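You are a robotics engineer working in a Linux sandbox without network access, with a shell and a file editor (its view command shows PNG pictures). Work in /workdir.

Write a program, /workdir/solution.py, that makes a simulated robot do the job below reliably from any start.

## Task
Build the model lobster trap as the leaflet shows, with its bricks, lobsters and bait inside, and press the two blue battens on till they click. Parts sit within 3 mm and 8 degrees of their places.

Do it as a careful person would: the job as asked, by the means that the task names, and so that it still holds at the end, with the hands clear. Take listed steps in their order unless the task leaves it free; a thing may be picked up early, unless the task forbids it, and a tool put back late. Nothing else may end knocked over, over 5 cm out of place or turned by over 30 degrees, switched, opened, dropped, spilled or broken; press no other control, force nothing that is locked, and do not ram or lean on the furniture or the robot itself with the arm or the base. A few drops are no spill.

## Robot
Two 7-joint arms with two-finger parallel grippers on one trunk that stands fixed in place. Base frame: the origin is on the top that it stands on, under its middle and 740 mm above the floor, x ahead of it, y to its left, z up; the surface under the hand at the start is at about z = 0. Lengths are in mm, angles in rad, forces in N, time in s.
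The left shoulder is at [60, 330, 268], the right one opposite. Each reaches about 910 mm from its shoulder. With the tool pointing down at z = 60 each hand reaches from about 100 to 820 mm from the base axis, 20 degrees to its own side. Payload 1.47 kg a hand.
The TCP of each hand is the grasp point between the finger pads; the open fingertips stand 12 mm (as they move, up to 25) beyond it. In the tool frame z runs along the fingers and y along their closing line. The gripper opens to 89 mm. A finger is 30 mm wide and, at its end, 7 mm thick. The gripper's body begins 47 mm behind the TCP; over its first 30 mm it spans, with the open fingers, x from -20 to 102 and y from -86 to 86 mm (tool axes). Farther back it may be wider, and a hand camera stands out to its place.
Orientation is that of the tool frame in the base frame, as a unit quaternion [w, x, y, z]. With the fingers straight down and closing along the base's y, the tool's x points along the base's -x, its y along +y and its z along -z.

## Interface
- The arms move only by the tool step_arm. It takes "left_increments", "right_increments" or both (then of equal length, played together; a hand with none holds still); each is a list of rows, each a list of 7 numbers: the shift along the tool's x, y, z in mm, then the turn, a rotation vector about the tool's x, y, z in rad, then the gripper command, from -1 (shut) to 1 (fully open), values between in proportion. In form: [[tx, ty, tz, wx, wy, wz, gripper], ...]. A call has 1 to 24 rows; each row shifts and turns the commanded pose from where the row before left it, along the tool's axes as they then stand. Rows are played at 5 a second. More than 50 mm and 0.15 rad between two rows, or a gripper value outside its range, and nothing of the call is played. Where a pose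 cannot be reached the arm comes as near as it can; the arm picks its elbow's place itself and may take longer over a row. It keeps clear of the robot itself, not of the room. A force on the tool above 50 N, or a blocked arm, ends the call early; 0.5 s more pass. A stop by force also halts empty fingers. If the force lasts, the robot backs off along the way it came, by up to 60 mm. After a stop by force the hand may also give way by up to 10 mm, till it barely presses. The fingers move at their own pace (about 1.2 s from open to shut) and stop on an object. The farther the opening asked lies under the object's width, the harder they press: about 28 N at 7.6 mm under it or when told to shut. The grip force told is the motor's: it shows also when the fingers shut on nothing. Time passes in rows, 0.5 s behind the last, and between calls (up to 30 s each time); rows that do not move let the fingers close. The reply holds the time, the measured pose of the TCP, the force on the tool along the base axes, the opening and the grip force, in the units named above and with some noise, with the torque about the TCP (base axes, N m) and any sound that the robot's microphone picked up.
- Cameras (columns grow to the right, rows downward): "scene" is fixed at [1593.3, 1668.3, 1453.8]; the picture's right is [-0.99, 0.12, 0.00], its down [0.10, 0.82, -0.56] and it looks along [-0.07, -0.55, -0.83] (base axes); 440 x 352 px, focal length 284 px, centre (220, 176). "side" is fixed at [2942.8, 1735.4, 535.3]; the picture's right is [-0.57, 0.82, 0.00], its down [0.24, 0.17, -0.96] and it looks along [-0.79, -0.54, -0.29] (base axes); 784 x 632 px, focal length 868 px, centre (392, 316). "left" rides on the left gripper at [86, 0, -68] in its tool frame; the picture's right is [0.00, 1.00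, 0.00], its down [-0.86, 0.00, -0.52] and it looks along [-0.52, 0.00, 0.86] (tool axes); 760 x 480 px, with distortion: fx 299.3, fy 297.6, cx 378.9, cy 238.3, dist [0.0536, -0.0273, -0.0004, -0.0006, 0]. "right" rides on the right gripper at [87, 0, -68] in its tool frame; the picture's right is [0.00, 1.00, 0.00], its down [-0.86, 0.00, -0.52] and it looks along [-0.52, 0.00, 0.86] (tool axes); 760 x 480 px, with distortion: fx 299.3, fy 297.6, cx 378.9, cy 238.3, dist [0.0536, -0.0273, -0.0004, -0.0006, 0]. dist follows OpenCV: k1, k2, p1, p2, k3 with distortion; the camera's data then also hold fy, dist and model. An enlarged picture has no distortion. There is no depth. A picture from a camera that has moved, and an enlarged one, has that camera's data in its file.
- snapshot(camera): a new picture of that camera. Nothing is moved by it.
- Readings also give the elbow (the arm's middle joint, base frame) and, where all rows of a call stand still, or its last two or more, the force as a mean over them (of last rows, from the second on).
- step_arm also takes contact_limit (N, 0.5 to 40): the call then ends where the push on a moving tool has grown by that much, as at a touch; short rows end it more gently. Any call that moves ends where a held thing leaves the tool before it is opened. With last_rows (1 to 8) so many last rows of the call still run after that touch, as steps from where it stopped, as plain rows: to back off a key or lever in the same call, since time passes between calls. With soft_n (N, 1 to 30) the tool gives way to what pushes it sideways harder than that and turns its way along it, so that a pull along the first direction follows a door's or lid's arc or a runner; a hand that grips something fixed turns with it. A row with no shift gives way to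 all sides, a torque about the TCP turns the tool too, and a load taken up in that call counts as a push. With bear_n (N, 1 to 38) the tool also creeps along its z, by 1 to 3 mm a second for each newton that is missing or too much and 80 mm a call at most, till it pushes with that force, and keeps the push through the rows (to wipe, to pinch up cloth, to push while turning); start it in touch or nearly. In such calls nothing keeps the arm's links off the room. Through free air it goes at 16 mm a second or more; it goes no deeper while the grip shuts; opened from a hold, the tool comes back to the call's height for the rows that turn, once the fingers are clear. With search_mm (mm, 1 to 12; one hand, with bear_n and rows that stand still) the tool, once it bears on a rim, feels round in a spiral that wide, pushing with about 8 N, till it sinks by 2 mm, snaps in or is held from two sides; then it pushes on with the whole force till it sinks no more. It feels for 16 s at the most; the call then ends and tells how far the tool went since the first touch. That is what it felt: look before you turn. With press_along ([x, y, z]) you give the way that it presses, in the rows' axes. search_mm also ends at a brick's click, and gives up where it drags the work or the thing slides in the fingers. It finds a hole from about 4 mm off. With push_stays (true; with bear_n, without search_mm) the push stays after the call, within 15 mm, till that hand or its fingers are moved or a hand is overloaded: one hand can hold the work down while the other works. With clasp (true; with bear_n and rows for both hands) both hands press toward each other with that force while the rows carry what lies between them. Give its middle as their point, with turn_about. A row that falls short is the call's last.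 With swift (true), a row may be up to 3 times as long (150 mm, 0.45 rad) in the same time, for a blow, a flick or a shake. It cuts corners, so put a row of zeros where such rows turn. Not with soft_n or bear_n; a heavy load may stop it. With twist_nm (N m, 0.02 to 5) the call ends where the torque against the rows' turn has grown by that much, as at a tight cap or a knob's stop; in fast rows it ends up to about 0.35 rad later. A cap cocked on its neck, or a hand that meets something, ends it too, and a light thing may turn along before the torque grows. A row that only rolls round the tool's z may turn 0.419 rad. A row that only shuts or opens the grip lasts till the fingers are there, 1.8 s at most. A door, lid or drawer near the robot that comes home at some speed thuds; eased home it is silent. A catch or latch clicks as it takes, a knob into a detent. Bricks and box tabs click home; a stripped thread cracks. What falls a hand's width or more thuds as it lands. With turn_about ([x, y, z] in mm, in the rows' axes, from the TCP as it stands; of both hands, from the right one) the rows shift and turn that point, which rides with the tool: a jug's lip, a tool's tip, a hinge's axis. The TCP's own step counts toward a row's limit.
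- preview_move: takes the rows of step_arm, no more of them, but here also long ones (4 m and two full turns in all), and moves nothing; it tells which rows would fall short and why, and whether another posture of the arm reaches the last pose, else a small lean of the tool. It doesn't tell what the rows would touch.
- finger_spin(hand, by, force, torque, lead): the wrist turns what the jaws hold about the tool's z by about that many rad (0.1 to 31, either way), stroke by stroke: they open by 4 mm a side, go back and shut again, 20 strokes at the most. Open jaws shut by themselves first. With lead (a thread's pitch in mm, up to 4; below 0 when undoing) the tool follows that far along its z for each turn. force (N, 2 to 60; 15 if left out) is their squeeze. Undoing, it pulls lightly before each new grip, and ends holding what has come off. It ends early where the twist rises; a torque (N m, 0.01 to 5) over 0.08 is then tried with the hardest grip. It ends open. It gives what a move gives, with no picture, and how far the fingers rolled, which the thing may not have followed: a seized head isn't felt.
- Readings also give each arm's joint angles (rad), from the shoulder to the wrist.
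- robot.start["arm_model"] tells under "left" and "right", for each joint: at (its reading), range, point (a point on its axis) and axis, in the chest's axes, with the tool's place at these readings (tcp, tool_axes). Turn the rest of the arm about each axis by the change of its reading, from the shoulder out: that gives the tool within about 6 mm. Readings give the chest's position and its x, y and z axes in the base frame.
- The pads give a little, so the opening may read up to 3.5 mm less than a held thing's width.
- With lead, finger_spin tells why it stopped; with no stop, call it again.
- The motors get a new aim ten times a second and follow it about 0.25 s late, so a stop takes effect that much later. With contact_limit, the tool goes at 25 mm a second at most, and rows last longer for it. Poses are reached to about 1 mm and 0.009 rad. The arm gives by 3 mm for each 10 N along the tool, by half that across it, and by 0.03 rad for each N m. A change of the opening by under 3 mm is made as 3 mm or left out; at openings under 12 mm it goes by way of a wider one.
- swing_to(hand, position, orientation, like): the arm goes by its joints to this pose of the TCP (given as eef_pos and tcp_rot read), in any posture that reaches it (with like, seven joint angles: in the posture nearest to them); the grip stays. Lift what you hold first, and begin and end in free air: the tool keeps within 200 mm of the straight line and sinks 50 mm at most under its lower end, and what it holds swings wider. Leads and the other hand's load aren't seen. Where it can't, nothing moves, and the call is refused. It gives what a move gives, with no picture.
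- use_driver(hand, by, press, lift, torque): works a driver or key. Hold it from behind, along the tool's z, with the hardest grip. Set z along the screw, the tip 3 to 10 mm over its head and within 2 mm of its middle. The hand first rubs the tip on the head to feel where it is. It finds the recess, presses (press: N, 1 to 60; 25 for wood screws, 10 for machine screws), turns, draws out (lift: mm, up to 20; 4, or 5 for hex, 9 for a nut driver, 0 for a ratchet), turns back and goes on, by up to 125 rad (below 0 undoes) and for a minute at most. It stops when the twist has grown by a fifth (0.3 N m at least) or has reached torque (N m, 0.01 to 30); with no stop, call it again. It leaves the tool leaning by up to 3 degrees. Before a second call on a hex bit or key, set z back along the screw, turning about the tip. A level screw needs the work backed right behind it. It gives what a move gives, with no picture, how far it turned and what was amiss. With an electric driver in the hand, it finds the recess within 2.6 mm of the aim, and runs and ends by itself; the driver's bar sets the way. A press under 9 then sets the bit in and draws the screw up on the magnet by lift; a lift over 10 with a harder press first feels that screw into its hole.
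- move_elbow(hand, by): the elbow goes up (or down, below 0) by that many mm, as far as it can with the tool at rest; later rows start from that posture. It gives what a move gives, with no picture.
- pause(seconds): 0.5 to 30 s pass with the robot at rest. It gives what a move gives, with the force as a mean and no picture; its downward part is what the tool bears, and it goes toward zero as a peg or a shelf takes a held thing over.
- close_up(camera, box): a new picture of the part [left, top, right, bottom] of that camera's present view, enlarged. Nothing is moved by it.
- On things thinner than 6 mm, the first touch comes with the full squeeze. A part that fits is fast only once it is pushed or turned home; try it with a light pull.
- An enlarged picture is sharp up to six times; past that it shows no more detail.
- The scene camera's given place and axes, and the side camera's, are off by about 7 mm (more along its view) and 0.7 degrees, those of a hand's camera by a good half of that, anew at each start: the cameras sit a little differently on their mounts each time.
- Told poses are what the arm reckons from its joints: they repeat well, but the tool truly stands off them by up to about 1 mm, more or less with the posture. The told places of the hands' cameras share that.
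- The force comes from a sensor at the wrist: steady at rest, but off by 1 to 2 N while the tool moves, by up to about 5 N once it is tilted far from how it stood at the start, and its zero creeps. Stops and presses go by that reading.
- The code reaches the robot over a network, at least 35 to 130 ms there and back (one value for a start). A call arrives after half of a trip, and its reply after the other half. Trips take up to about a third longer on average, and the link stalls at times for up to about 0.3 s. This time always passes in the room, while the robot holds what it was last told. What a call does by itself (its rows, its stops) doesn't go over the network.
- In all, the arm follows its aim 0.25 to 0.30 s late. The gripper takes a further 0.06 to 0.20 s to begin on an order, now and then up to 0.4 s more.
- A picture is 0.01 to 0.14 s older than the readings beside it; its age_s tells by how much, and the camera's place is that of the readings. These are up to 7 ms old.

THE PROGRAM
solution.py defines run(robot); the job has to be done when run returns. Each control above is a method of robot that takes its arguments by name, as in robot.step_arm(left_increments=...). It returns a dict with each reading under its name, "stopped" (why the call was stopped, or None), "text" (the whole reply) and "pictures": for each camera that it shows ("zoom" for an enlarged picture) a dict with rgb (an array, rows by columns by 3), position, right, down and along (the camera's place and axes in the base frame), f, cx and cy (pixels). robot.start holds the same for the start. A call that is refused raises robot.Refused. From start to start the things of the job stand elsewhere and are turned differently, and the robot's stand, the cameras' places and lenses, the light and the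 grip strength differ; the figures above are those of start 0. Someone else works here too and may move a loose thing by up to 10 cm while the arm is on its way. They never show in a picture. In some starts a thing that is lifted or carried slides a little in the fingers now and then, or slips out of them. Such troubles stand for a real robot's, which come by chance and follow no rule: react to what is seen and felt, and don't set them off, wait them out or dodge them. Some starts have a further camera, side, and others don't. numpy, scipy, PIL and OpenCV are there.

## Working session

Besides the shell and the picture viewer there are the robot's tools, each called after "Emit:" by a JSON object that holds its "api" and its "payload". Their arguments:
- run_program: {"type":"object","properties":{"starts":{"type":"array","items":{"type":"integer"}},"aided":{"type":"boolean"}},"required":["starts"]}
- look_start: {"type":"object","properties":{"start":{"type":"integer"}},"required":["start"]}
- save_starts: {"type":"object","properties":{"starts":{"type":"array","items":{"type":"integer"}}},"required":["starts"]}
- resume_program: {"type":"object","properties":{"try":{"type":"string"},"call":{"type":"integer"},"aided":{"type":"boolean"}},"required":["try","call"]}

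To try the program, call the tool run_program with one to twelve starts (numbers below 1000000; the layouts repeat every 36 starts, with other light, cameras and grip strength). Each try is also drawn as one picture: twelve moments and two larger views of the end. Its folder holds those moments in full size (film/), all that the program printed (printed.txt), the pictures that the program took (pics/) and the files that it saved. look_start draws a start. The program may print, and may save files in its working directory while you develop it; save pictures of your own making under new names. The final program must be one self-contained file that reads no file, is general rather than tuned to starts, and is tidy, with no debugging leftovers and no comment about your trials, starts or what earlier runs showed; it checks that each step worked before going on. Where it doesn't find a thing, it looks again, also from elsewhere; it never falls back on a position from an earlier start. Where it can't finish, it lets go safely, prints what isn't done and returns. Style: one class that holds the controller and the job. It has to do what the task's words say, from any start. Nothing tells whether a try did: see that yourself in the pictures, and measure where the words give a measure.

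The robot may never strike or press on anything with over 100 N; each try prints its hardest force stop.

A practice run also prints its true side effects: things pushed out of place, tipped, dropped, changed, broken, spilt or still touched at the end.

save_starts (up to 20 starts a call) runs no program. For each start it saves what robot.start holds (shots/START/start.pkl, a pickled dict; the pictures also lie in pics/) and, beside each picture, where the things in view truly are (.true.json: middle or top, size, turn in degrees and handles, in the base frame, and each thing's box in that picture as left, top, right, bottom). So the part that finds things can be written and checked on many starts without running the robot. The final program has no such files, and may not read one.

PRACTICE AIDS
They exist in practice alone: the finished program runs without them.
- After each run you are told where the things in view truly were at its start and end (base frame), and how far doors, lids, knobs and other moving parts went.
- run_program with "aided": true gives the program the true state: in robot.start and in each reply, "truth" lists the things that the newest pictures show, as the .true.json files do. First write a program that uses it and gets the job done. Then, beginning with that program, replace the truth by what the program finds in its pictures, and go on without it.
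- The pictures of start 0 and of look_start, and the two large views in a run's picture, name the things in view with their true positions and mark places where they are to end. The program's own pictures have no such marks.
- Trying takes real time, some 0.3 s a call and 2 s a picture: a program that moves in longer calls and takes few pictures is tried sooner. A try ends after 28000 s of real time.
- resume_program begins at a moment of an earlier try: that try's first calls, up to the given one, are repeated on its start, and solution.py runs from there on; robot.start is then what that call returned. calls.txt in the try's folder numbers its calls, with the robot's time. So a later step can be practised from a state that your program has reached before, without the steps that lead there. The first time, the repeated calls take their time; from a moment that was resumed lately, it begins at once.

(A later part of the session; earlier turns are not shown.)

```bash
cd /workdir && wc -l src/*.py && cat src/f_job.py
```

```text
   189 src/a_geom.py
   140 src/b_parts.py
   201 src/c_arm.py
   602 src/d_sight.py
   193 src/e_plan.py
  1040 src/f_job.py
   115 src/z_dev.py
  2480 total


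# ---------------------------------------------------------------- the controller and the job

DOWN = np.diag([-1.0, 1.0, -1.0])
REACH = np.array([(60, -760), (920, -760), (920, 760), (60, 760)], np.float32)
CRUISE = 140
SWING_LEVEL = 330
MOST_SWIVEL, MOST_SAG = 1.3, 130
MEETING = np.array([480.0, 0, 200])
GONE, SEEN, SURE = 0.55, 0.7, 0.85
NEARLY_HOME = 4
AWKWARD, REGRIP = 3.5, 2
ATTEMPTS, MOVES = 10, 45
TRUNK = shape([lathe(0, 0, [(60, 0), (60, 900)], 8)] + [lathe(60, 330 * s, [(65, 0), (65, 300)], 8) for s in SIDES])
FIXTURES = {"leaflet": 1, "tray": 2}
STOCK = {**FIXTURES, **{name: len(KINDS[name].seats) for name in PARTS}}


class Setback(Exception):
    """Something did not go as planned."""


class NoWay(Setback):
    """An arm can't get to a pose."""


class DeadEnd(Exception):
    """The job can't be finished."""


def middle_of(thing):
    return apply(thing.pose, thing.sort.shape.middle)


def corners_of(thing, margin=0):
    """The corners of a thing's bounding box, widened by a margin."""
    corners = thing.sort.shape.corners
    return apply(thing.pose, box(*zip(corners.min(0) - margin, corners.max(0) + margin), spacing=1e3).corners)


def seated(sort, where, seat):
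    """Whether a part sits in a seat; a batten stands a little proud till it is pressed."""
    return pose_gap(sort, where, seat) < (4 if sort.name == "batten" else 3)


def levelled(where):
    """The nearest pose that stands level on the table."""
    return pose(where[:3, 3] * (1, 1, 0), yaw=np.arctan2(where[1, 0], where[0, 0]))


class TrapBuilder:
    """Builds the model lobster trap: one hand carries each part while the camera of the other one watches."""

    def __init__(self, robot):
        start = robot.start
        chest = pose(start["chest position"], upright(np.transpose(start["chest axes"])))
        self.robot = robot
        self.readings = dict(start)
        self.arm = {hand: arm_of(start["arm_model"][hand], chest) for hand in HANDS}
        self.lens = {hand: start["pictures"][hand] for hand in HANDS}
        self.mount = {hand: np.zeros(6) for hand in HANDS}
        self.cast = {hand: np.zeros(2) for hand in HANDS}
        self.aim = {hand: self.tool(hand) for hand in HANDS}
        self.opening = dict.fromkeys(HANDS, OPEN)
        self.things = []
        self.floor = None
        self.assembly = KINDS["floor"].shape
        self.table = REACH
        self.bare_table = None
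        self.load = None
        self.focus = MEETING
        self.shunned = []
        self.clicked = False
        self.jostled = False

    # ------------------------------------------------------------ readings and what is known

    def call(self, control, **arguments):
        """Uses one of the robot's controls, listens for a click, and notices a part that has left the fingers."""
        try:
            reply = getattr(self.robot, control)(**arguments)
        except self.robot.Refused as refusal:
            raise NoWay(f"{control} was refused: {refusal}") from refusal
        self.readings.update(reply)
        heard = " ".join(line for line in reply["text"].splitlines() if line.startswith("heard"))
        self.clicked = self.clicked or "snap" in heard or "click" in heard
        load = self.load
        if load and self.readings[load.hand + "_finger_gap"] < load.gap / 2:
            self.load, self.focus = None, self.tool(load.hand)[:3, 3]
            self.forget([load.thing])
            raise Setback(f"the {load.thing.sort.name} slipped out of the fingers")
        return reply

    def tool(self, hand):
        w, x, y, z = self.readings[hand + "_tcp_rot"]
        return pose(self.readings[hand + "_eef_pos"], Rotation.from_quat([x, y, z, w]).as_matrix())

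    def joints(self, hand):
        return np.array(self.readings[hand + "_joint angles"], float)

    def gap(self, hand):
        return int(np.clip(round(self.readings[hand + "_finger_gap"]), 0, OPEN))

    def carries(self, hand):
        return self.load is not None and self.load.hand == hand

    def bodies(self, *skipped):
        """Shapes and poses of the things that stand somewhere, but for the skipped ones."""
        skipped += (self.load.thing,) if self.load else ()
        return [(thing.sort.shape, thing.pose) for thing in self.things if all(thing is not s for s in skipped)]

    def screens(self, point, *skipped):
        """The bodies that may hide something near a point."""
        return [(form, where, 0) for form, where in self.bodies(*skipped)
                if np.linalg.norm(apply(where, form.middle) - point) < form.radius + 220]

    def loose(self, name=None):
        return [thing for thing in self.things
                if thing.seat is None and thing is not self.floor and name in (None, thing.sort.name)]

    def fitted(self):
        return [thing for thing in self.things if thing.seat is not None]

    def built(self):
        """The wooden parts of the trap as far as it stands."""
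        return [self.floor] + [thing for thing in self.fitted() if thing.sort.shape.colours == WOOD]

    def movable(self):
        """All parts but the battens that have clicked home."""
        return [thing for thing in self.things if thing.sort.seats and (thing.seat is None or thing.sort.name != "batten")]

    def open_seats(self):
        """The sorts and seats of the parts that aren't fitted, in the leaflet's order."""
        return [(KINDS[name], seat) for name in PARTS for seat in KINDS[name].seats
                if all(thing.seat is not seat for thing in self.things)]

    def note(self, sort, where, stray=False):
        self.things.append(Record(sort=sort, pose=where, seat=None, stray=stray))
        return self.things[-1]

    def forget(self, things):
        self.things = [thing for thing in self.things if all(thing is not lost for lost in things)]

    def move_floor(self, where):
        self.floor.pose = levelled(where)
        for thing in self.fitted():
            thing.pose = self.floor.pose @ thing.seat

    def set_seat(self, thing, seat):
        """Notes that a part is fitted into a seat, or into none any more."""
        thing.seat = seat
        self.move_floor(self.floor.pose)
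        self.assembly = joined([(each.sort.shape, invert(self.floor.pose) @ each.pose) for each in self.built()])

    # ------------------------------------------------------------ moving the arms

    def send(self, hand, rows, **options):
        """Plays twists as rows and tells whether all of them ran."""
        grip = 2 * self.opening[hand] / OPEN - 1
        rows, stopped = [[*map(float, row), grip] for row in rows], None
        for first in range(0, len(rows), 24):
            stopped = stopped or self.call("step_arm", **{hand + "_increments": rows[first:first + 24]}, **options)["stopped"]
        if stopped:
            self.aim[hand] = self.tool(hand)
        return not stopped

    def play(self, hand, path, **options):
        start, self.aim[hand] = self.aim[hand], path[-1]
        return self.send(hand, [twist_between(a, b) for a, b in zip([start] + path, path)], **options)

    def feel_to(self, hand, target, step=5.0, force=8):
        """Moves slowly from where the tool truly is to a pose, and tells whether nothing was touched on the way."""
        self.aim[hand] = self.tool(hand)
        return self.play(hand, glide(self.aim[hand], target, step), contact_limit=force)

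    def set_fingers(self, hand, opening):
        self.opening[hand] = opening
        self.send(hand, np.zeros((1, 6)))

    def outline(self, hand):
        """Points on the hand and on what it carries, in the tool's axes."""
        points = [thinned(part, 250) for part in hand_points(self.gap(hand), self.gap(hand))]
        if self.carries(hand):
            form = self.load.thing.sort.shape
            points.append(apply(self.load.pose, np.vstack([form.corners, thinned(form.edges[:, :3], 150)])))
        return np.vstack(points)

    def lifted(self, hand, tool, level=CRUISE):
        """A tool pose, raised till all of the hand and its load is above a level."""
        return shifted(tool, Z * max(0, level - apply(tool, self.outline(hand))[:, 2].min()))

    def balls(self, hand, joints):
        """Balls that cover an arm with its hand and load, for rows of joint angles."""
        own = HAND_BALLS
        if self.carries(hand):
            corners = corners_of(Record(sort=self.load.thing.sort, pose=self.load.pose))
            own = np.vstack([own, np.c_[corners, np.full(len(corners), 20)]])
        arm = self.arm[hand]
        return np.concatenate([link_balls(arm, joints), moved_balls(arm_state(arm, joints)[0], own)], 1)

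    def tall(self):
        """Balls along the upper edges of the leaflet, which stands as high as the shoulders."""
        points = np.vstack([apply(sheet.pose, sheet.sort.shape.edges[::5, :3]) for sheet in self.loose("leaflet")] + [Z * 1e4])
        return np.pad(points[points[:, 2] > 170], ((0, 0), (0, 1)))

    def surroundings(self):
        """Height maps that keep the hands, and the arms' links, off everything that stands round them."""
        bodies = self.bodies()
        return relief(bodies + [(TRUNK, pose())], (400, 0), 900, 10, 18), relief(bodies, (400, 0), 900, 15, 62)

    def margins(self, hand, tools, joints, grounds, others):
        """For poses of an arm: how far (mm) it stays above the things, off the other arm's balls and off the leaflet."""
        points, balls = self.outline(hand), self.balls(hand, joints)
        links = balls[:, 6:19, :3] - Z * balls[:, 6:19, 3:]
        above = headroom(grounds[0], np.array([apply(tool, points) for tool in tools]))
        above = np.minimum(above, headroom(grounds[1], links) + 15)
        return above, ball_gap(balls, others), link_gap(self.arm[hand], joints, self.tall())

    def route(self, hand, target, low, spacing, berth):
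        """A path to a pose above the things that the arm can follow freely, or None. It keeps a spacing from the
        other arm, and ends so that the arm can go on down to a low pose a berth away from the leaflet."""
        arm, start, grounds = self.arm[hand], self.aim[hand], self.surroundings()
        others = self.balls(other(hand), self.joints(other(hand))[None])[0]
        _, (spaced,), (offset,) = self.margins(hand, [start], self.joints(hand)[None], grounds, others)
        least = min(0.1, leeway(arm, self.joints(hand)) - 0.01)
        for level, winding in product((CRUISE, 210, 310), (0, 1, -1)):
            up, over = self.lifted(hand, start, level), self.lifted(hand, target, level)
            rise, across = glide(start, up, 25) + [up], glide(up, over, 42, winding) + [over]
            path = rise + across + glide(over, target, 25) + [target]
            joints = follow(arm, self.joints(hand), path + glide(target, low, 50))
            if joints is None or link_gap(arm, joints[len(path) - 1:], self.tall()).min() < berth:
                continue
            joints = joints[:len(path)]
            if leeway(arm, joints).min() < least or abs(joints[-1, 2]) > MOST_SWIVEL:
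                continue
            clear, apart, off = self.margins(hand, path, joints, grounds, others)
            if clear[len(rise):].min() > 12 and apart.min() > min(spacing, spaced - 2) \
                    and off.min() > min(5, offset - 1, berth) and sag(arm, joints[-1]) < MOST_SAG:
                return path
        return None

    def swing(self, hand, target, swivel=0.0):
        """Goes to a pose by the joints, into a new posture. The arm is drawn in while it passes close by the leaflet."""
        arm, joints, stops = self.arm[hand], self.joints(hand), [(target, swivel)]
        if link_gap(arm, np.linspace(joints, postures(arm, target[None], swivel)[0][0], 12)[1:-1], self.tall()).min() < 18:
            stops[:0] = (drawn_in(arm, self.aim[hand], 430), joints[2]), (drawn_in(arm, target, 430), swivel)
        for tool, roll in stops:
            x, y, z, w = Rotation.from_matrix(tool[:3, :3]).as_quat().tolist()
            reply = self.call("swing_to", hand=hand, position=tool[:3, 3].tolist(), orientation=[w, x, y, z],
                              like=postures(arm, tool[None], roll)[0][0].tolist())
            self.aim[hand] = self.tool(hand) if reply["stopped"] else tool
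            if reply["stopped"]:
                raise Setback(reply["stopped"])

    def rise(self, hand, level=CRUISE):
        """Lifts the hand straight up, slowly at first, to a level and clear of what stands round it."""
        level = max(level, relief(self.bodies(), self.aim[hand][:3, 3], 45, 5, 5).heights.max() + 15)
        top = self.lifted(hand, self.aim[hand], level)
        heights = np.cumsum(np.minimum(3 * 1.3 ** np.arange(30), 25))
        path = [shifted(self.aim[hand], Z * z) for z in heights[heights < top[2, 3] - self.aim[hand][2, 3]]]
        if not self.play(hand, path + [top, top]):
            raise Setback("the hand was stopped while it rose")
        self.aim[hand] = self.tool(hand)

    def retreat(self, hand):
        """Draws an empty hand away from what lies between its fingers."""
        if abs(self.aim[hand][2, 1]) > 0.1:
            self.feel_to(hand, backed(self.aim[hand], 100))
        self.rise(hand)

    def raise_elbow(self, hand):
        """Brings the elbow back on top, unless that takes the arm close to the leaflet."""
        arm, joints = self.arm[hand], self.joints(hand)
        way = np.linspace(joints, postures(arm, self.aim[hand][None])[0][0], 4)
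        gaps, low = link_gap(arm, way, self.tall()), sag(arm, joints)
        if (2 if gaps[0] < 45 else 6) < low < MOST_SAG and gaps[1:].min() > min(gaps[0], 20) and abs(joints[2]) < MOST_SWIVEL:
            self.call("move_elbow", hand=hand, by=float(low + 10))

    def travel(self, hand, target, make_way=True, low=None):
        """Goes to a pose above the things. If need be the other arm makes way, and this one swings into a new posture."""
        low = target if low is None else low
        joints, _, gaps = clear_postures(self.arm[hand], np.array([target, low]), self.tall())
        spacing, berth, swivel = 20, np.clip(gaps.min() - 4, -2, 10), max(joints[:, 2], key=abs)
        path = self.route(hand, target, low, spacing, berth)
        if path is None and make_way and not self.carries(other(hand)):
            crowded = np.linalg.norm((target[:3, 3] - self.arm[other(hand)].points[0])[:2]) < 290
            self.park(other(hand), False, crowded)
            spacing = 0 if crowded else spacing
            path = self.route(hand, target, low, spacing, berth)
        if path is None:
            self.rise(hand, SWING_LEVEL)
            self.swing(hand, drawn_in(self.arm[hand], self.lifted(hand, target, SWING_LEVEL), 570), swivel)
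            path = self.route(hand, target, low, spacing, max(berth - 6, -2))
        if path is None or not self.play(hand, path) or np.linalg.norm((self.tool(hand) - target)[:3, 3]) > 15:
< truncated lines 305-760 >
...  self.feel_to(hand, shifted(self.tool(hand), -8 * unit(shift)))
        self.rise(hand)
        self.review(self.focus + shift / 2)

    def fetch(self, sort, seat):
        """Gets a part of a sort into a hand, held so that it can go into the seat; or makes a move that leads to that."""
        goal = self.floor.pose @ seat
        thing, plans, final = self.choose(sort, goal) or (self.loose(sort.name)[0], None, False)
        blocker, self.focus = self.blocker(thing, goal), middle_of(thing)
        if blocker:
            self.clear_away(blocker)
        elif final:
            self.pick(thing, plans[0], len(plans) == 1)
            for first, second in pairwise(plans):
                self.hand_over(first, second)
            self.load.seat, self.load.goal = seat, invert(self.floor.pose) @ plans[-1].goal
        elif plans:
            self.lay_down(thing, plans[0])
        else:
            self.make_room(thing, goal)

    def make_room(self, thing, goal):
        """Pushes a part that the fingers can't get at into the open, or takes away what crowds it or its goal."""
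        hemmed = any(self.stance(thing, goal).costs.values())
        if hemmed and (push := self.shoving(thing)):
            self.shove(*push)
        elif crowding := self.blocker(thing, thing.pose) or self.neighbour(thing, thing.pose if hemmed else goal):
            self.clear_away(crowding)
        else:
            raise Setback(f"the fingers can't get at the {thing.sort.name}")

    # ------------------------------------------------------------ setting a part down

    def faces(self, hand, point):
        """Whether a hand's camera has a point well in view."""
        x, y, z = apply(invert(self.aim[hand] @ CAMERA), point)
        return abs(x) < 0.4 * z and -0.3 * z < y < 0.22 * z and z < 600 and self.gap(hand) > 80

    def watch(self, hand, sort, goal, hold):
        """Puts a hand's camera where it tells most about a part that the other hand holds over its goal.
        Tells whether there is such a place."""
        worker, point, tool = other(hand), apply(goal, sort.shape.middle), goal @ hold
        stops = [shifted(tool, Z * z) for z in (0, 60, 130)]
        if not self.load:
            raised = shifted(self.aim[worker], Z * 70)
            stops += list(thinned(np.array([raised] + glide(raised, stops[-1], 100)), 6))
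        joints = np.vstack([clear_postures(self.arm[worker], np.array(stops), self.tall())[0], self.joints(worker)])
        others = self.balls(worker, joints).reshape(-1, 4)
        tools, joints, room = self.viewpoints(hand, point, (330, 390, 470, 560), (35, 50), others)
        efforts = np.abs(joints - self.joints(hand)).max(1) / 25 + np.maximum(0, 0.5 - room)
        if self.faces(hand, point) and ball_gap(self.balls(hand, self.joints(hand)[None]), others)[0] > 30:
            tools, efforts = np.concatenate([tools, self.aim[hand][None]]), np.r_[efforts, -0.15]
        if not len(tools):
            return False
        efforts += sum(np.linalg.norm((tools - failed)[:, :3, 3], axis=1) < 100 for failed in self.shunned)
        part, tool = (shifted(each, Z * (sort.entry + 8)) for each in (goal, tool))
        screens = [(hand_shape(self.gap(worker)), tool, 1.5), (CAMERA_SHAPE, tool, 3)] + self.screens(point)
        known = np.linalg.inv(held_doubt(sort, tool, invert(hold), 3, 2))
        known = known.T @ known + insight(sort.shape, part, (tool @ CAMERA)[:3, 3], screens)
        levers = np.array([np.c_[np.eye(3), np.cross(np.eye(3), corner).T][:2] for corner in thinned(sort.shape.corners, 12)])
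        doubts = [np.trace(levers @ np.linalg.inv(known + insight(sort.shape, part, eye, screens)) @ levers.transpose(0, 2, 1),
                           axis1=1, axis2=2).mean() for eye in (tools @ CAMERA)[:, :3, 3]]
        best = np.argmin(0.5 * np.log(doubts) + efforts)
        if best < len(joints):
            self.opening[hand] = OPEN
            with self.trying(tools[best]):
                self.travel(hand, tools[best], False)
        return True

    def fit_trap(self, views, shift, start):
        others = self.screens(start[:3, 3], *self.built())
        if self.load:
            others.append((self.load.thing.sort.shape, self.tool(self.load.hand) @ self.load.pose, 2))
        sigma = doubt(start, shift, min(shift, 1), shift / 200, min(shift, 1) / 300, self.assembly.middle)
        return fit_pose(self.assembly, start, views, others, sigma)

    def fit_load(self, views):
        """Measures how the part sits between the fingers, and tells whether the views show it."""
        load, tool = self.load, self.tool(self.load.hand)
        sort, screens, best = load.thing.sort, self.screens(tool[:3, 3]), None
        for slide, aside in ((0.7, 0.9), (4, 1.2), (12, 8)):
            if best is None or slide < 10 or grade(best) < SURE:
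                fit = fit_pose(sort.shape, tool @ load.pose, views, screens, held_doubt(sort, tool, load.pose, slide, aside))
                best = fit if best is None or grade(fit) > grade(best) + 0.04 else best
        if grade(best) > SEEN:
            load.pose = invert(tool) @ best.pose
        return grade(best) > SEEN

    def link_views(self, views):
        """Fits the trap in the views of both hands. Gives the move that takes the second view to agree with the first."""
        second = self.fit_trap(views[1:], 4, self.floor.pose)
        first = self.fit_trap(views[:1], 2, second.pose)
        if min(first.share, second.share) < 0.3:
            raise Setback("the trap isn't where it was")
        link = first.pose @ invert(second.pose)
        views[1].pose = link @ views[1].pose
        self.move_floor(first.pose)
        return link, first.pose

    def release(self):
        load, self.load = self.load, None
        load.thing.pose = self.tool(load.hand) @ load.pose
        self.focus = middle_of(load.thing)
        self.set_fingers(load.hand, slack_opening(load.width))
        self.retreat(load.hand)

    def set_down(self, goal):
        """Lowers the carried part onto a place till it touches, and lets it go."""
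        hand, tool = self.load.hand, goal @ invert(self.load.pose)
        self.hover(hand, tool)
        if self.feel_to(hand, shifted(tool, Z * 14)):
            self.feel_to(hand, shifted(tool, -Z * 1.5), 2.5, 4)
        self.release()

    def put_back(self):
        """Sets the carried part down where it came from or, if the arm can't get there, on a free spot."""
        load = self.load
        spots = self.free_spots(load.thing, load.origin[:3, :3], self.table_room(load.thing), [load.hand])
        for where in [load.origin] + [where for where, _ in spots]:
            with suppress(NoWay):
                return self.set_down(where)
        raise NoWay(f"there is no place to put the {load.thing.sort.name} down")

    def insert(self):
        """Lowers the carried part into its seat, steering by both cameras, and lets it go."""
        load, self.focus = self.load, middle_of(self.floor)
        hand, thing, sort, seat = load.hand, load.thing, load.thing.sort, load.goal
        load.tries += 1
        self.hover(hand, self.floor.pose @ seat @ invert(load.pose))
        if not self.watch(other(hand), sort, self.floor.pose @ seat, invert(load.pose)):
            raise Setback("there is no place to watch from")
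        thing.pose = self.tool(hand) @ load.pose
        views = [self.look(each, np.vstack([corners_of(thing, 15), corners_of(self.floor, 15)])) for each in (hand, other(hand))]
        link, trap = self.link_views(views)
        if not self.fit_load(views):
            raise Setback(f"the {sort.name} isn't to be seen in the hand")
        for attempt in range(3):
            if not self.feel_to(hand, shifted(trap @ seat @ invert(load.pose), Z * (sort.entry + 8))):
                raise Setback(f"something is in the way of the {sort.name}")
            thing.pose = self.tool(hand) @ load.pose
            points = np.vstack([corners_of(thing, 30), corners_of(Record(sort=sort, pose=trap @ seat), 50)])
            views = [self.look(each, points) for each in (hand, other(hand))]
            views[1].pose = link @ views[1].pose
            fit = self.fit_trap(views, 1.5, trap)
            if fit.share < 0.3 or not self.fit_load(views):
                raise Setback(f"the {sort.name} or the trap has moved")
            trap = fit.pose
            self.move_floor(trap)
            if self.lower(trap @ seat @ invert(load.pose), attempt > 0 and load.tries == 1):
                return self.release()
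        self.shunned.append(self.aim[other(hand)])
        raise Setback(f"the {sort.name} doesn't go into its seat")

    def lower(self, goal, feel_round):
        """Brings the tool down to a pose and tells whether the carried part has gone home; if not, it is eased off."""
        hand, sort = self.load.hand, self.load.thing.sort

        def short():
            return self.tool(hand)[2, 3] - goal[2, 3]

        self.feel_to(hand, shifted(goal, Z * (sort.entry + 2.5)), 2.5)
        self.feel_to(hand, shifted(goal, -Z * 1.5), 2.5, 6)
        if feel_round and short() > NEARLY_HOME:
            self.send(hand, np.zeros((4, 6)), bear_n=8, search_mm=3, press_along=(-goal[2, :3]).tolist())
            self.aim[hand] = self.tool(hand)
        if (3.5 if sort.name == "batten" else 1.5) < short() < sort.entry - 2:
            self.feel_to(hand, shifted(goal, -Z * 14), 1.5, 12)
        if short() < NEARLY_HOME:
            return True
        self.play(hand, glide(self.aim[hand], shifted(self.aim[hand], Z * 5), 2.5))
        return False

    def confirm(self, hand, thing, seat):
        """Checks with both cameras that a part sits in its seat."""
        sort = thing.sort
        thing.pose = self.floor.pose @ seat
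        views = [self.look(each, corners_of(thing, 70)) for each in (hand, other(hand))]
        start = self.link_views(views)[1] @ seat
        fit = self.fit_seated(thing, start, views)
        thing.pose = fit.pose
        if grade(fit) < SEEN or not seated(sort, fit.pose, start):
            raise Setback(f"the {sort.name} doesn't sit in its seat")

    def press(self, batten):
        """Presses on a batten with the shut fingertips, ever harder, till it clicks."""
        self.focus, along = middle_of(batten), batten.pose[:3, 0]
        tools = np.array([pose(self.focus + Z * (5 + tip_depth(0)), DOWN, np.arctan2(along[1], along[0]) + half)
                          for half in (0, np.pi)])
        costs = {(hand, k): cost + np.linalg.norm((self.aim[hand] - tools[k]) / (1, 1, 1, 100))
                 for hand in HANDS for k, cost in enumerate(reach_costs(self.arm[hand], tools, self.tall()))}
        hand, k = min(costs, key=costs.get)
        self.set_fingers(hand, 0)
        self.hover(hand, tools[k], 16)
        self.feel_to(hand, shifted(tools[k], Z * 5))
        self.feel_to(hand, shifted(tools[k], -Z * 14), 2, 6)
        for _ in range(14):
            force, astray = np.linalg.norm(self.readings[hand + "_ft_force"]), (self.tool(hand) - tools[k])[:3, 3]
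            if self.clicked or force > HARDEST or np.linalg.norm(astray) > 6:
                break
            self.play(hand, [shifted(self.aim[hand], -astray * (0.5, 0.5, 0) - Z * 3)] * 2)
        self.play(hand, glide(self.aim[hand], shifted(self.tool(hand), Z * 10), 5))
        self.rise(hand)
        if not self.clicked:
            if force > HARDEST:
                batten.sort, batten.pose = SIDED_BATTEN, min(like_poses(KINDS["batten"], batten.pose), key=lambda p: p[2, 2])
            raise Setback("the batten doesn't click")

    # ------------------------------------------------------------ the job

    def secure(self, thing, seat):
        """Takes a part that sits in a seat as fitted, a batten once it is pressed home."""
        if thing.sort.name == "batten" and not self.clicked:
            self.press(thing)
        self.set_seat(thing, seat)
        self.clicked, self.shunned = False, []

    def advance(self):
        """Makes the next move toward the finished trap."""
        if not self.load:
            for (sort, seat), thing in product(self.open_seats(), self.loose()):
                if thing.sort.name == sort.name and seated(thing.sort, thing.pose, self.floor.pose @ seat):
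                    self.secure(thing, seat)
            for sort, seat in self.open_seats()[:1]:
                self.search(sort.name)
                self.fetch(sort, seat)
        if load := self.load:
            self.insert()
            if not (load.thing.sort.name == "batten" and self.clicked):
                self.confirm(load.hand, load.thing, load.seat)
            self.secure(load.thing, load.seat)
        if self.jostled:
            self.review(middle_of(self.floor))
            self.jostled = False

    def clear_hands(self, keep):
        """Brings both hands up; a carried part goes back over the place it came from, and down there unless it is kept."""
        for hand in sorted(HANDS, key=self.carries):
            self.aim[hand] = self.tool(hand)
            self.rise(hand) if self.carries(hand) else self.retreat(hand)
        if self.load and keep:
            with suppress(NoWay):
                self.travel(self.load.hand, self.lifted(self.load.hand, self.load.origin @ invert(self.load.pose)))
        elif self.load:
            trouble = self.focus
            self.put_back()
            self.review(self.focus)
            self.focus = trouble

    def recover(self):
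        self.clear_hands(self.load is not None and self.load.seat is not None and self.load.tries < 3)
        if self.bare_table is not None:
            self.review(self.focus)

    def persist(self, action, *arguments):
        """Tries an action again and again, with a fresh look after each setback."""
        trouble = None
        for _ in range(ATTEMPTS):
            try:
                if trouble:
                    self.recover()
                return action(*arguments)
            except Setback as setback:
                trouble = setback
        raise DeadEnd(str(trouble))

    def stand_back(self):
        self.clear_hands(False)
        for hand in HANDS:
            self.opening[hand] = OPEN
            self.park(hand)

    def build(self):
        try:
            self.persist(self.survey)
            for _ in range(MOVES):
                self.persist(self.advance)
                if not self.open_seats():
                    break
            else:
                raise DeadEnd("the parts don't come to lie so that they can be fitted")
        except DeadEnd as reason:
            print(f"Stopped because {reason}. Not fitted: {', '.join(sort.name for sort, _ in self.open_seats())}.")
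        try:
            self.persist(self.stand_back)
        except DeadEnd as reason:
            print(f"The hands couldn't be parked because {reason}.")


def run(robot):
    TrapBuilder(robot).build()
```

```bash
cd /workdir && cat src/z_dev.py && cat build.py && cat rp.py
```

```text
# ---- dev tail
import pickle as _pk, time as _t, traceback as _tb, resource as _rs, os as _os
cv2.setNumThreads(1)
np.set_printoptions(precision=2, suppress=True, linewidth=200)
_L = open('log.txt', 'w'); _F = open('fits.pkl', 'wb'); _P = _pk.Pickler(_F); _S = Record(calls=0, pics=0, depth=0, t=0, T0=_t.time(), fits=0, quiet=0)
def _log(*a):
    print('%d %.0f %.0f %.0f' % (_S.calls + CALL0, _S.t, _t.process_time(), _t.time() - _S.T0), ' ' * _S.depth, *a, file=_L, flush=True)
def _name(form):
    return next((n for n, k in KINDS.items() if k.shape is form), 'trap')
_fit = fit_pose
def fit_pose(form, start, views, others, sigma):
    f = _fit(form, start, views, others, sigma)
    if not _S.quiet:
        _P.dump((form, start, [(v.n, v.pose, v.cast) for v in views], list(others), sigma, f)); _F.flush()
        d = apply(f.pose, form.middle) - apply(start, form.middle)
        _log('#%d' % _S.fits, _name(form), [v.n for v in views], 'sh %.2f ti %.2f n %d' % (f.share, f.tint, f.count), 'd', d, 'deg', np.degrees(turn_vector(f.pose[:3, :3] @ start[:3, :3].T)))
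        _S.fits += 1
    return f
def _finder(inner, label):
    def outer(sort, *a):
        _S.quiet += 1; r = inner(sort, *a); _S.quiet -= 1; views = a[-3]
        if r: _P.dump((sort.shape, r[0].pose, [(v.n, v.pose, v.cast) for v in views], list(a[-1]), a[-2], r[0])); _F.flush(); _S.fits += 1
        _log(label, '#%d' % (_S.fits - 1) if r else '', sort.name, [v.n for v in views], ' '.join('%.2f/%.2f%s' % (f.share, f.tint, apply(f.pose, sort.shape.middle).round()) for f in r[:STOCK.get(sort.name, 1) + 1]))
        return r
    return outer
locate, locate_fallen = _finder(locate, 'locate'), _finder(locate_fallen, 'fallen')
_view_of = view_of
def view_of(picture, blockers):
    v = _view_of(picture, blockers); v.n = _S.pics; _S.pics += 1
    _P.dump(Record(n=v.n, picture={k: x for k, x in picture.items() if k != 'rgb'}, blockers=blockers)); _F.flush()
    return v
def _traced(name):
    inner = getattr(TrapBuilder, name)
    def outer(self, *a, **k):
        _log(name, *[x if isinstance(x, (str, int, float)) else getattr(x, 'name', None) or (x[:3, 3] if getattr(x, 'shape', 0) == (4, 4) else x if getattr(x, 'shape', 0) == (3,) else '') for x in a]); _S.depth += 1
        try:
            return inner(self, *a, **k)
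        except (Setback, DeadEnd) as e:
            if not getattr(e, 'told', 0): _log('SETBACK', e); e.told = 1
            raise
        finally:
            _S.depth -= 1
    setattr(TrapBuilder, name, outer)
for _n in 'survey review search fit_in fetch pick hand_over handover detour insert lower press confirm watch park swing inspect release set_down recover stand_back'.split():
    _traced(_n)
class Dev(TrapBuilder):
    dropping = None
    def call(self, control, **a):
        class Spy:
            Refused = robot_.Refused
            def __getattr__(_, name):
                def go(**a):
                    try: r = getattr(robot_, name)(**a)
                    except robot_.Refused: _S.calls += 1; raise
                    self.readings.update(r); self.told(name, a, r); return r
                return go
        self.robot = Spy()
        return super().call(control, **a)
    def told(self, control, a, r):
        _S.calls += 1; _S.t = r.get('time_s', _S.t)
        extra = [l for l in r['text'].split('\n') if not l.startswith(('time_s', 'left_', 'right_', 'chest', 'left joints allow', 'right joints allow'))]
        if control == 'close_up':
            if r.get('truth'): _pk.dump(r['truth'], open('truth%d.pkl' % _S.pics, 'wb'))
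            if any(l.startswith('heard') for l in extra): _log('> look', extra)
        else:
            h = a.get('hand') or ('left' if 'left_increments' in a else 'right')
            _log('>', control[:4], h[0], len(a.get(h + '_increments', ())), a.get('contact_limit', a.get('by', '')), np.array(r[h + '_eef_pos']), 'e', twist_between(self.aim[h], self.tool(h))[:3].round(1), 'F', np.array(r[h + '_ft_force']), 'g', r[h + '_finger_gap'], 'q3 %.2f q7 %.2f' % tuple(self.joints(h)[[2, 6]]), 'L%.0f' % ball_gap(link_balls(self.arm[h], self.joints(h)[None])[:, 1:], self.tall())[0], ' | '.join(extra).replace('the force on the tool changed by as much as was asked; the commanded pose now lies on the row\'s line, as far along as the tool got', 'TOUCH')[:300])
    def calibrate(self, views):
        _S.quiet += 1
        try: super().calibrate(views)
        finally: _S.quiet -= 1
        _log('mount', *[m * (1, 1, 1, 1e3, 1e3, 1e3) for m in self.mount.values()], middle_of(self.floor), *self.cast.values())
    def choose(self, sort, goal):
        thing, plans, final = super().choose(sort, goal)
        for p in plans: _log('plan', p.hand, round(p.cost, 2), p.width, p.opening, middle_of(thing), 'z', p.tool[:3, 2], 'to', apply(p.goal, sort.shape.middle), 'z', (p.goal @ p.hold)[:3, 2], final)
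        return thing, plans, final
    def insert(self):
        if self.load.thing.sort.name in DROP:
            DROP.remove(self.load.thing.sort.name); self.dropping = np.random.default_rng(int(abs(self.floor.pose[0, 3]) * 100) + len(DROP)).uniform(0.05, 0.75)
        return super().insert()
    def lower(self, goal, feel_round):
        return super().lower(shifted(goal, turn(Z * _S.calls) @ X * OFFSET * 0 + turn(Z * len(self.built())) @ X * OFFSET), feel_round)
    def play(self, hand, path, **options):
        if self.dropping and self.carries(hand):
            k = int(self.dropping * len(path)) + 1; self.dropping = None; _log('FORCED DROP')
            super().play(hand, path[:k], **options); self.set_fingers(hand, self.load.width + 8); self.set_fingers(hand, 0)
        return super().play(hand, path, **options)
    def state(self):
        return dict(things=[(t.sort.name, t.pose, t.seat, t.stray) for t in self.things], mount=self.mount, aim=self.aim, opening=self.opening, bare=np.packbits(self.bare_table), bshape=self.bare_table.shape, table=self.table, cast=self.cast,
                    lens={h: {k: (v if k != 'rgb' else v.shape) for k, v in l.items()} for h, l in self.lens.items()}, arm=self.arm, readings={k: v for k, v in self.readings.items() if k.startswith(('left_', 'right_'))})
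    def survey(self):
        if STATE is None: super().survey()
    def fit_in(self, sort, seat):
        if any(t.sort is sort and t.seat is not None and pose_gap(sort, t.seat, seat) < 1 for t in self.things): return
        if not self.load: _pk.dump(self.state(), open('state%d.pkl' % (_S.calls + CALL0), 'wb')); _log('STATE', _S.calls + CALL0, 'rss', _rs.getrusage(0).ru_maxrss >> 10)
        if sort.name == UNTIL: raise KeyboardInterrupt
        super().fit_in(sort, seat); _log('DONE', sort.name)
def run(robot):
    global robot_
    robot_ = robot
    if STATE is None: b = Dev(robot)
    else:
        s = _pk.loads(__import__('base64').b64decode(STATE)); b = Dev.__new__(Dev)
        b.readings, b.arm, b.mount, b.aim, b.opening, b.load = dict(robot.start), s['arm'], s['mount'], s['aim'], s['opening'], None
        b.lens = {h: dict(l, rgb=np.zeros(l['rgb'], np.uint8)) for h, l in s['lens'].items()}
        b.bare_table = np.unpackbits(s['bare'])[:np.prod(s['bshape'])].reshape(s['bshape']) > 0
        b.table, b.cast, b.focus, b.shunned, b.clicked = s['table'], s['cast'], MEETING, [], False
        b.things = [Record(sort=KINDS[t[0]], pose=t[1], seat=t[2], stray=t[3:] == (True,)) for t in s['things']]; b.floor = next(t for t in b.things if t.sort.name == 'floor')
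        b.assembly = joined([(t.sort.shape, invert(b.floor.pose) @ t.pose) for t in b.built()])
    try: b.build()
    except KeyboardInterrupt: pass
    except Exception: _log(_tb.format_exc()); print(_tb.format_exc()[-600:])
    _log('END rss', _rs.getrusage(0).ru_maxrss >> 10)
"build.py [final | until=NAME | state=PATH | drop=a,b]"
import sys,base64,re
a=dict(x.split('=') if '=' in x else (x,1) for x in sys.argv[1:])
s=''.join(open('/workdir/src/'+f+'.py').read() for f in 'a_geom b_parts c_arm d_sight e_plan f_job'.split())
if 'final' not in a:
    st=a.get('state')
    s+='\nUNTIL=%r\nSTATE=%r\nCALL0=%d\nDROP=%r\nOFFSET=%s\n'%(a.get('until'),st and base64.b64encode(open(st,'rb').read()).decode(),int(re.search(r'state(\d+)',st)[1]) if st else 0,[x for x in a.get('drop','').split(',') if x],a.get('offset',0))+open('/workdir/src/z_dev.py').read()
compile(s,'solution.py','exec'); open('/workdir/solution.py','w').write(s); print(len(s.splitlines()),'lines')
"offline access to a run: R=Run('010_start0'); R.view(n); R.fits[k]; R.show(k)"
import sys,pickle,json,glob,time
exec(''.join(open('/workdir/src/'+f+'.py').read() for f in 'a_geom b_parts c_arm d_sight e_plan f_job'.split()))
np.set_printoptions(precision=2,suppress=True,linewidth=170); cv2.setNumThreads(1)
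class Run:
    def __init__(s,name):
        s.dir='/workdir/runs/'+name; s.files=sorted(glob.glob(s.dir+'/pics/*_zoom.png'),key=lambda f:int(f.split('/')[-1].split('_')[0])); s.meta={}; s.fits=[]; s.poses={}
        U=pickle.Unpickler(open(s.dir+'/fits.pkl','rb'))
        try:
            while 1:
                r=U.load()
                if isinstance(r,tuple): s.fits.append(r); s.poses.update({x[0]:x[1] for x in r[2] if x[0] not in s.poses})
                else: s.meta[r.n]=r
        except (EOFError,pickle.UnpicklingError): pass
        s.files=s.files[len(s.files)-len(s.meta):]
    def view(s,n,where=None,cast=(0,0)):
        m=s.meta[n]; rgb=cv2.imread(s.files[n])[:,:,::-1].copy(); v=view_of(dict(m.picture,rgb=rgb),m.blockers); v.rgb=rgb; v.n=n; v.cast=cast
        v.hand=min(zip(HANDS,m.blockers),key=lambda b:np.linalg.norm((b[1][1]@CAMERA-v.told)[:3,3]))[0]
        v.pose=where if where is not None else s.poses.get(n,v.told); return v
    def state(s,k=None):
        fs=sorted(glob.glob(s.dir+'/state*.pkl'),key=lambda f:int(f.split('state')[-1][:-4])); d=pickle.load(open(fs[0] if k is None else s.dir+'/state%d.pkl'%k,'rb'))
        b=TrapBuilder.__new__(TrapBuilder); b.arm,b.mount,b.aim,b.opening,b.load=d['arm'],d['mount'],d['aim'],d['opening'],None
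        b.bare_table=np.unpackbits(d['bare'])[:np.prod(d['bshape'])].reshape(d['bshape'])>0
        b.table=d.get('table')
        b.focus,b.shunned,b.clicked=MEETING,[],False; b.readings=d.get('readings') or fake_readings(b)
        b.things=[Record(sort=KINDS[t[0]],pose=t[1],seat=t[2],stray=t[3:]==(True,)) for t in d['things']]; b.floor=next(t for t in b.things if t.sort.name=='floor')
        b.assembly=joined([(t.sort.shape,invert(b.floor.pose)@t.pose) for t in b.built()]); return b
    def args(s,k):
        form,start,vs,others,sigma,f=s.fits[k]; return form,start,[s.view(*x) for x in vs],others,sigma
    def show(s,*ks):
        ims=[]
        for k in ks:
            form,start,vs,others,sigma=s.args(k); ims+=[draw(v,[(form,s.fits[k][5].pose)],others) for v in vs]
        montage(ims)
def fake_readings(b):
    r={}
    for h in HANDS:
        x,y,z,w=Rotation.from_matrix(b.aim[h][:3,:3]).as_quat()
        r.update({h+'_tcp_rot':[w,x,y,z],h+'_eef_pos':b.aim[h][:3,3],h+'_joint angles':postures(b.arm[h],b.aim[h][None])[0][0],h+'_finger_gap':b.opening[h]})
    return r
def draw(view,items,others=(),col=(0,255,0)):
    im=view.rgb[:,:,::-1].copy()
    for form,where in items:
        idx=visible_edges(view,form,where,list(others)+[(f,w,-.25) for f,w in items if w is not where],5000)
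        for p in project(view,apply(where,form.edges[idx,:3]))[0]: cv2.circle(im,tuple(int(round(c*16)) for c in p),12,col,-1,cv2.LINE_AA,4)
    cv2.putText(im,str(view.n),(5,20),0,.7,(0,255,255),2); return im
def montage(ims,cols=2,out='/workdir/v/a.png'):
    cols=min(cols,len(ims)); ims=ims+[0*ims[0]]*(-len(ims)%cols); im=np.vstack([np.hstack(ims[i:i+cols]) for i in range(0,len(ims),cols)])
    cv2.imwrite(out,im if im.shape[1]<1600 else cv2.resize(im,None,fx=1520/im.shape[1],fy=1520/im.shape[1],interpolation=cv2.INTER_AREA))
if __name__=='__main__':
    R=Run(sys.argv[1])
    if sys.argv[2]=='v': montage([draw(R.view(int(n)),[]) for n in sys.argv[3:]])
    else: R.show(*map(int,sys.argv[2:]))
```

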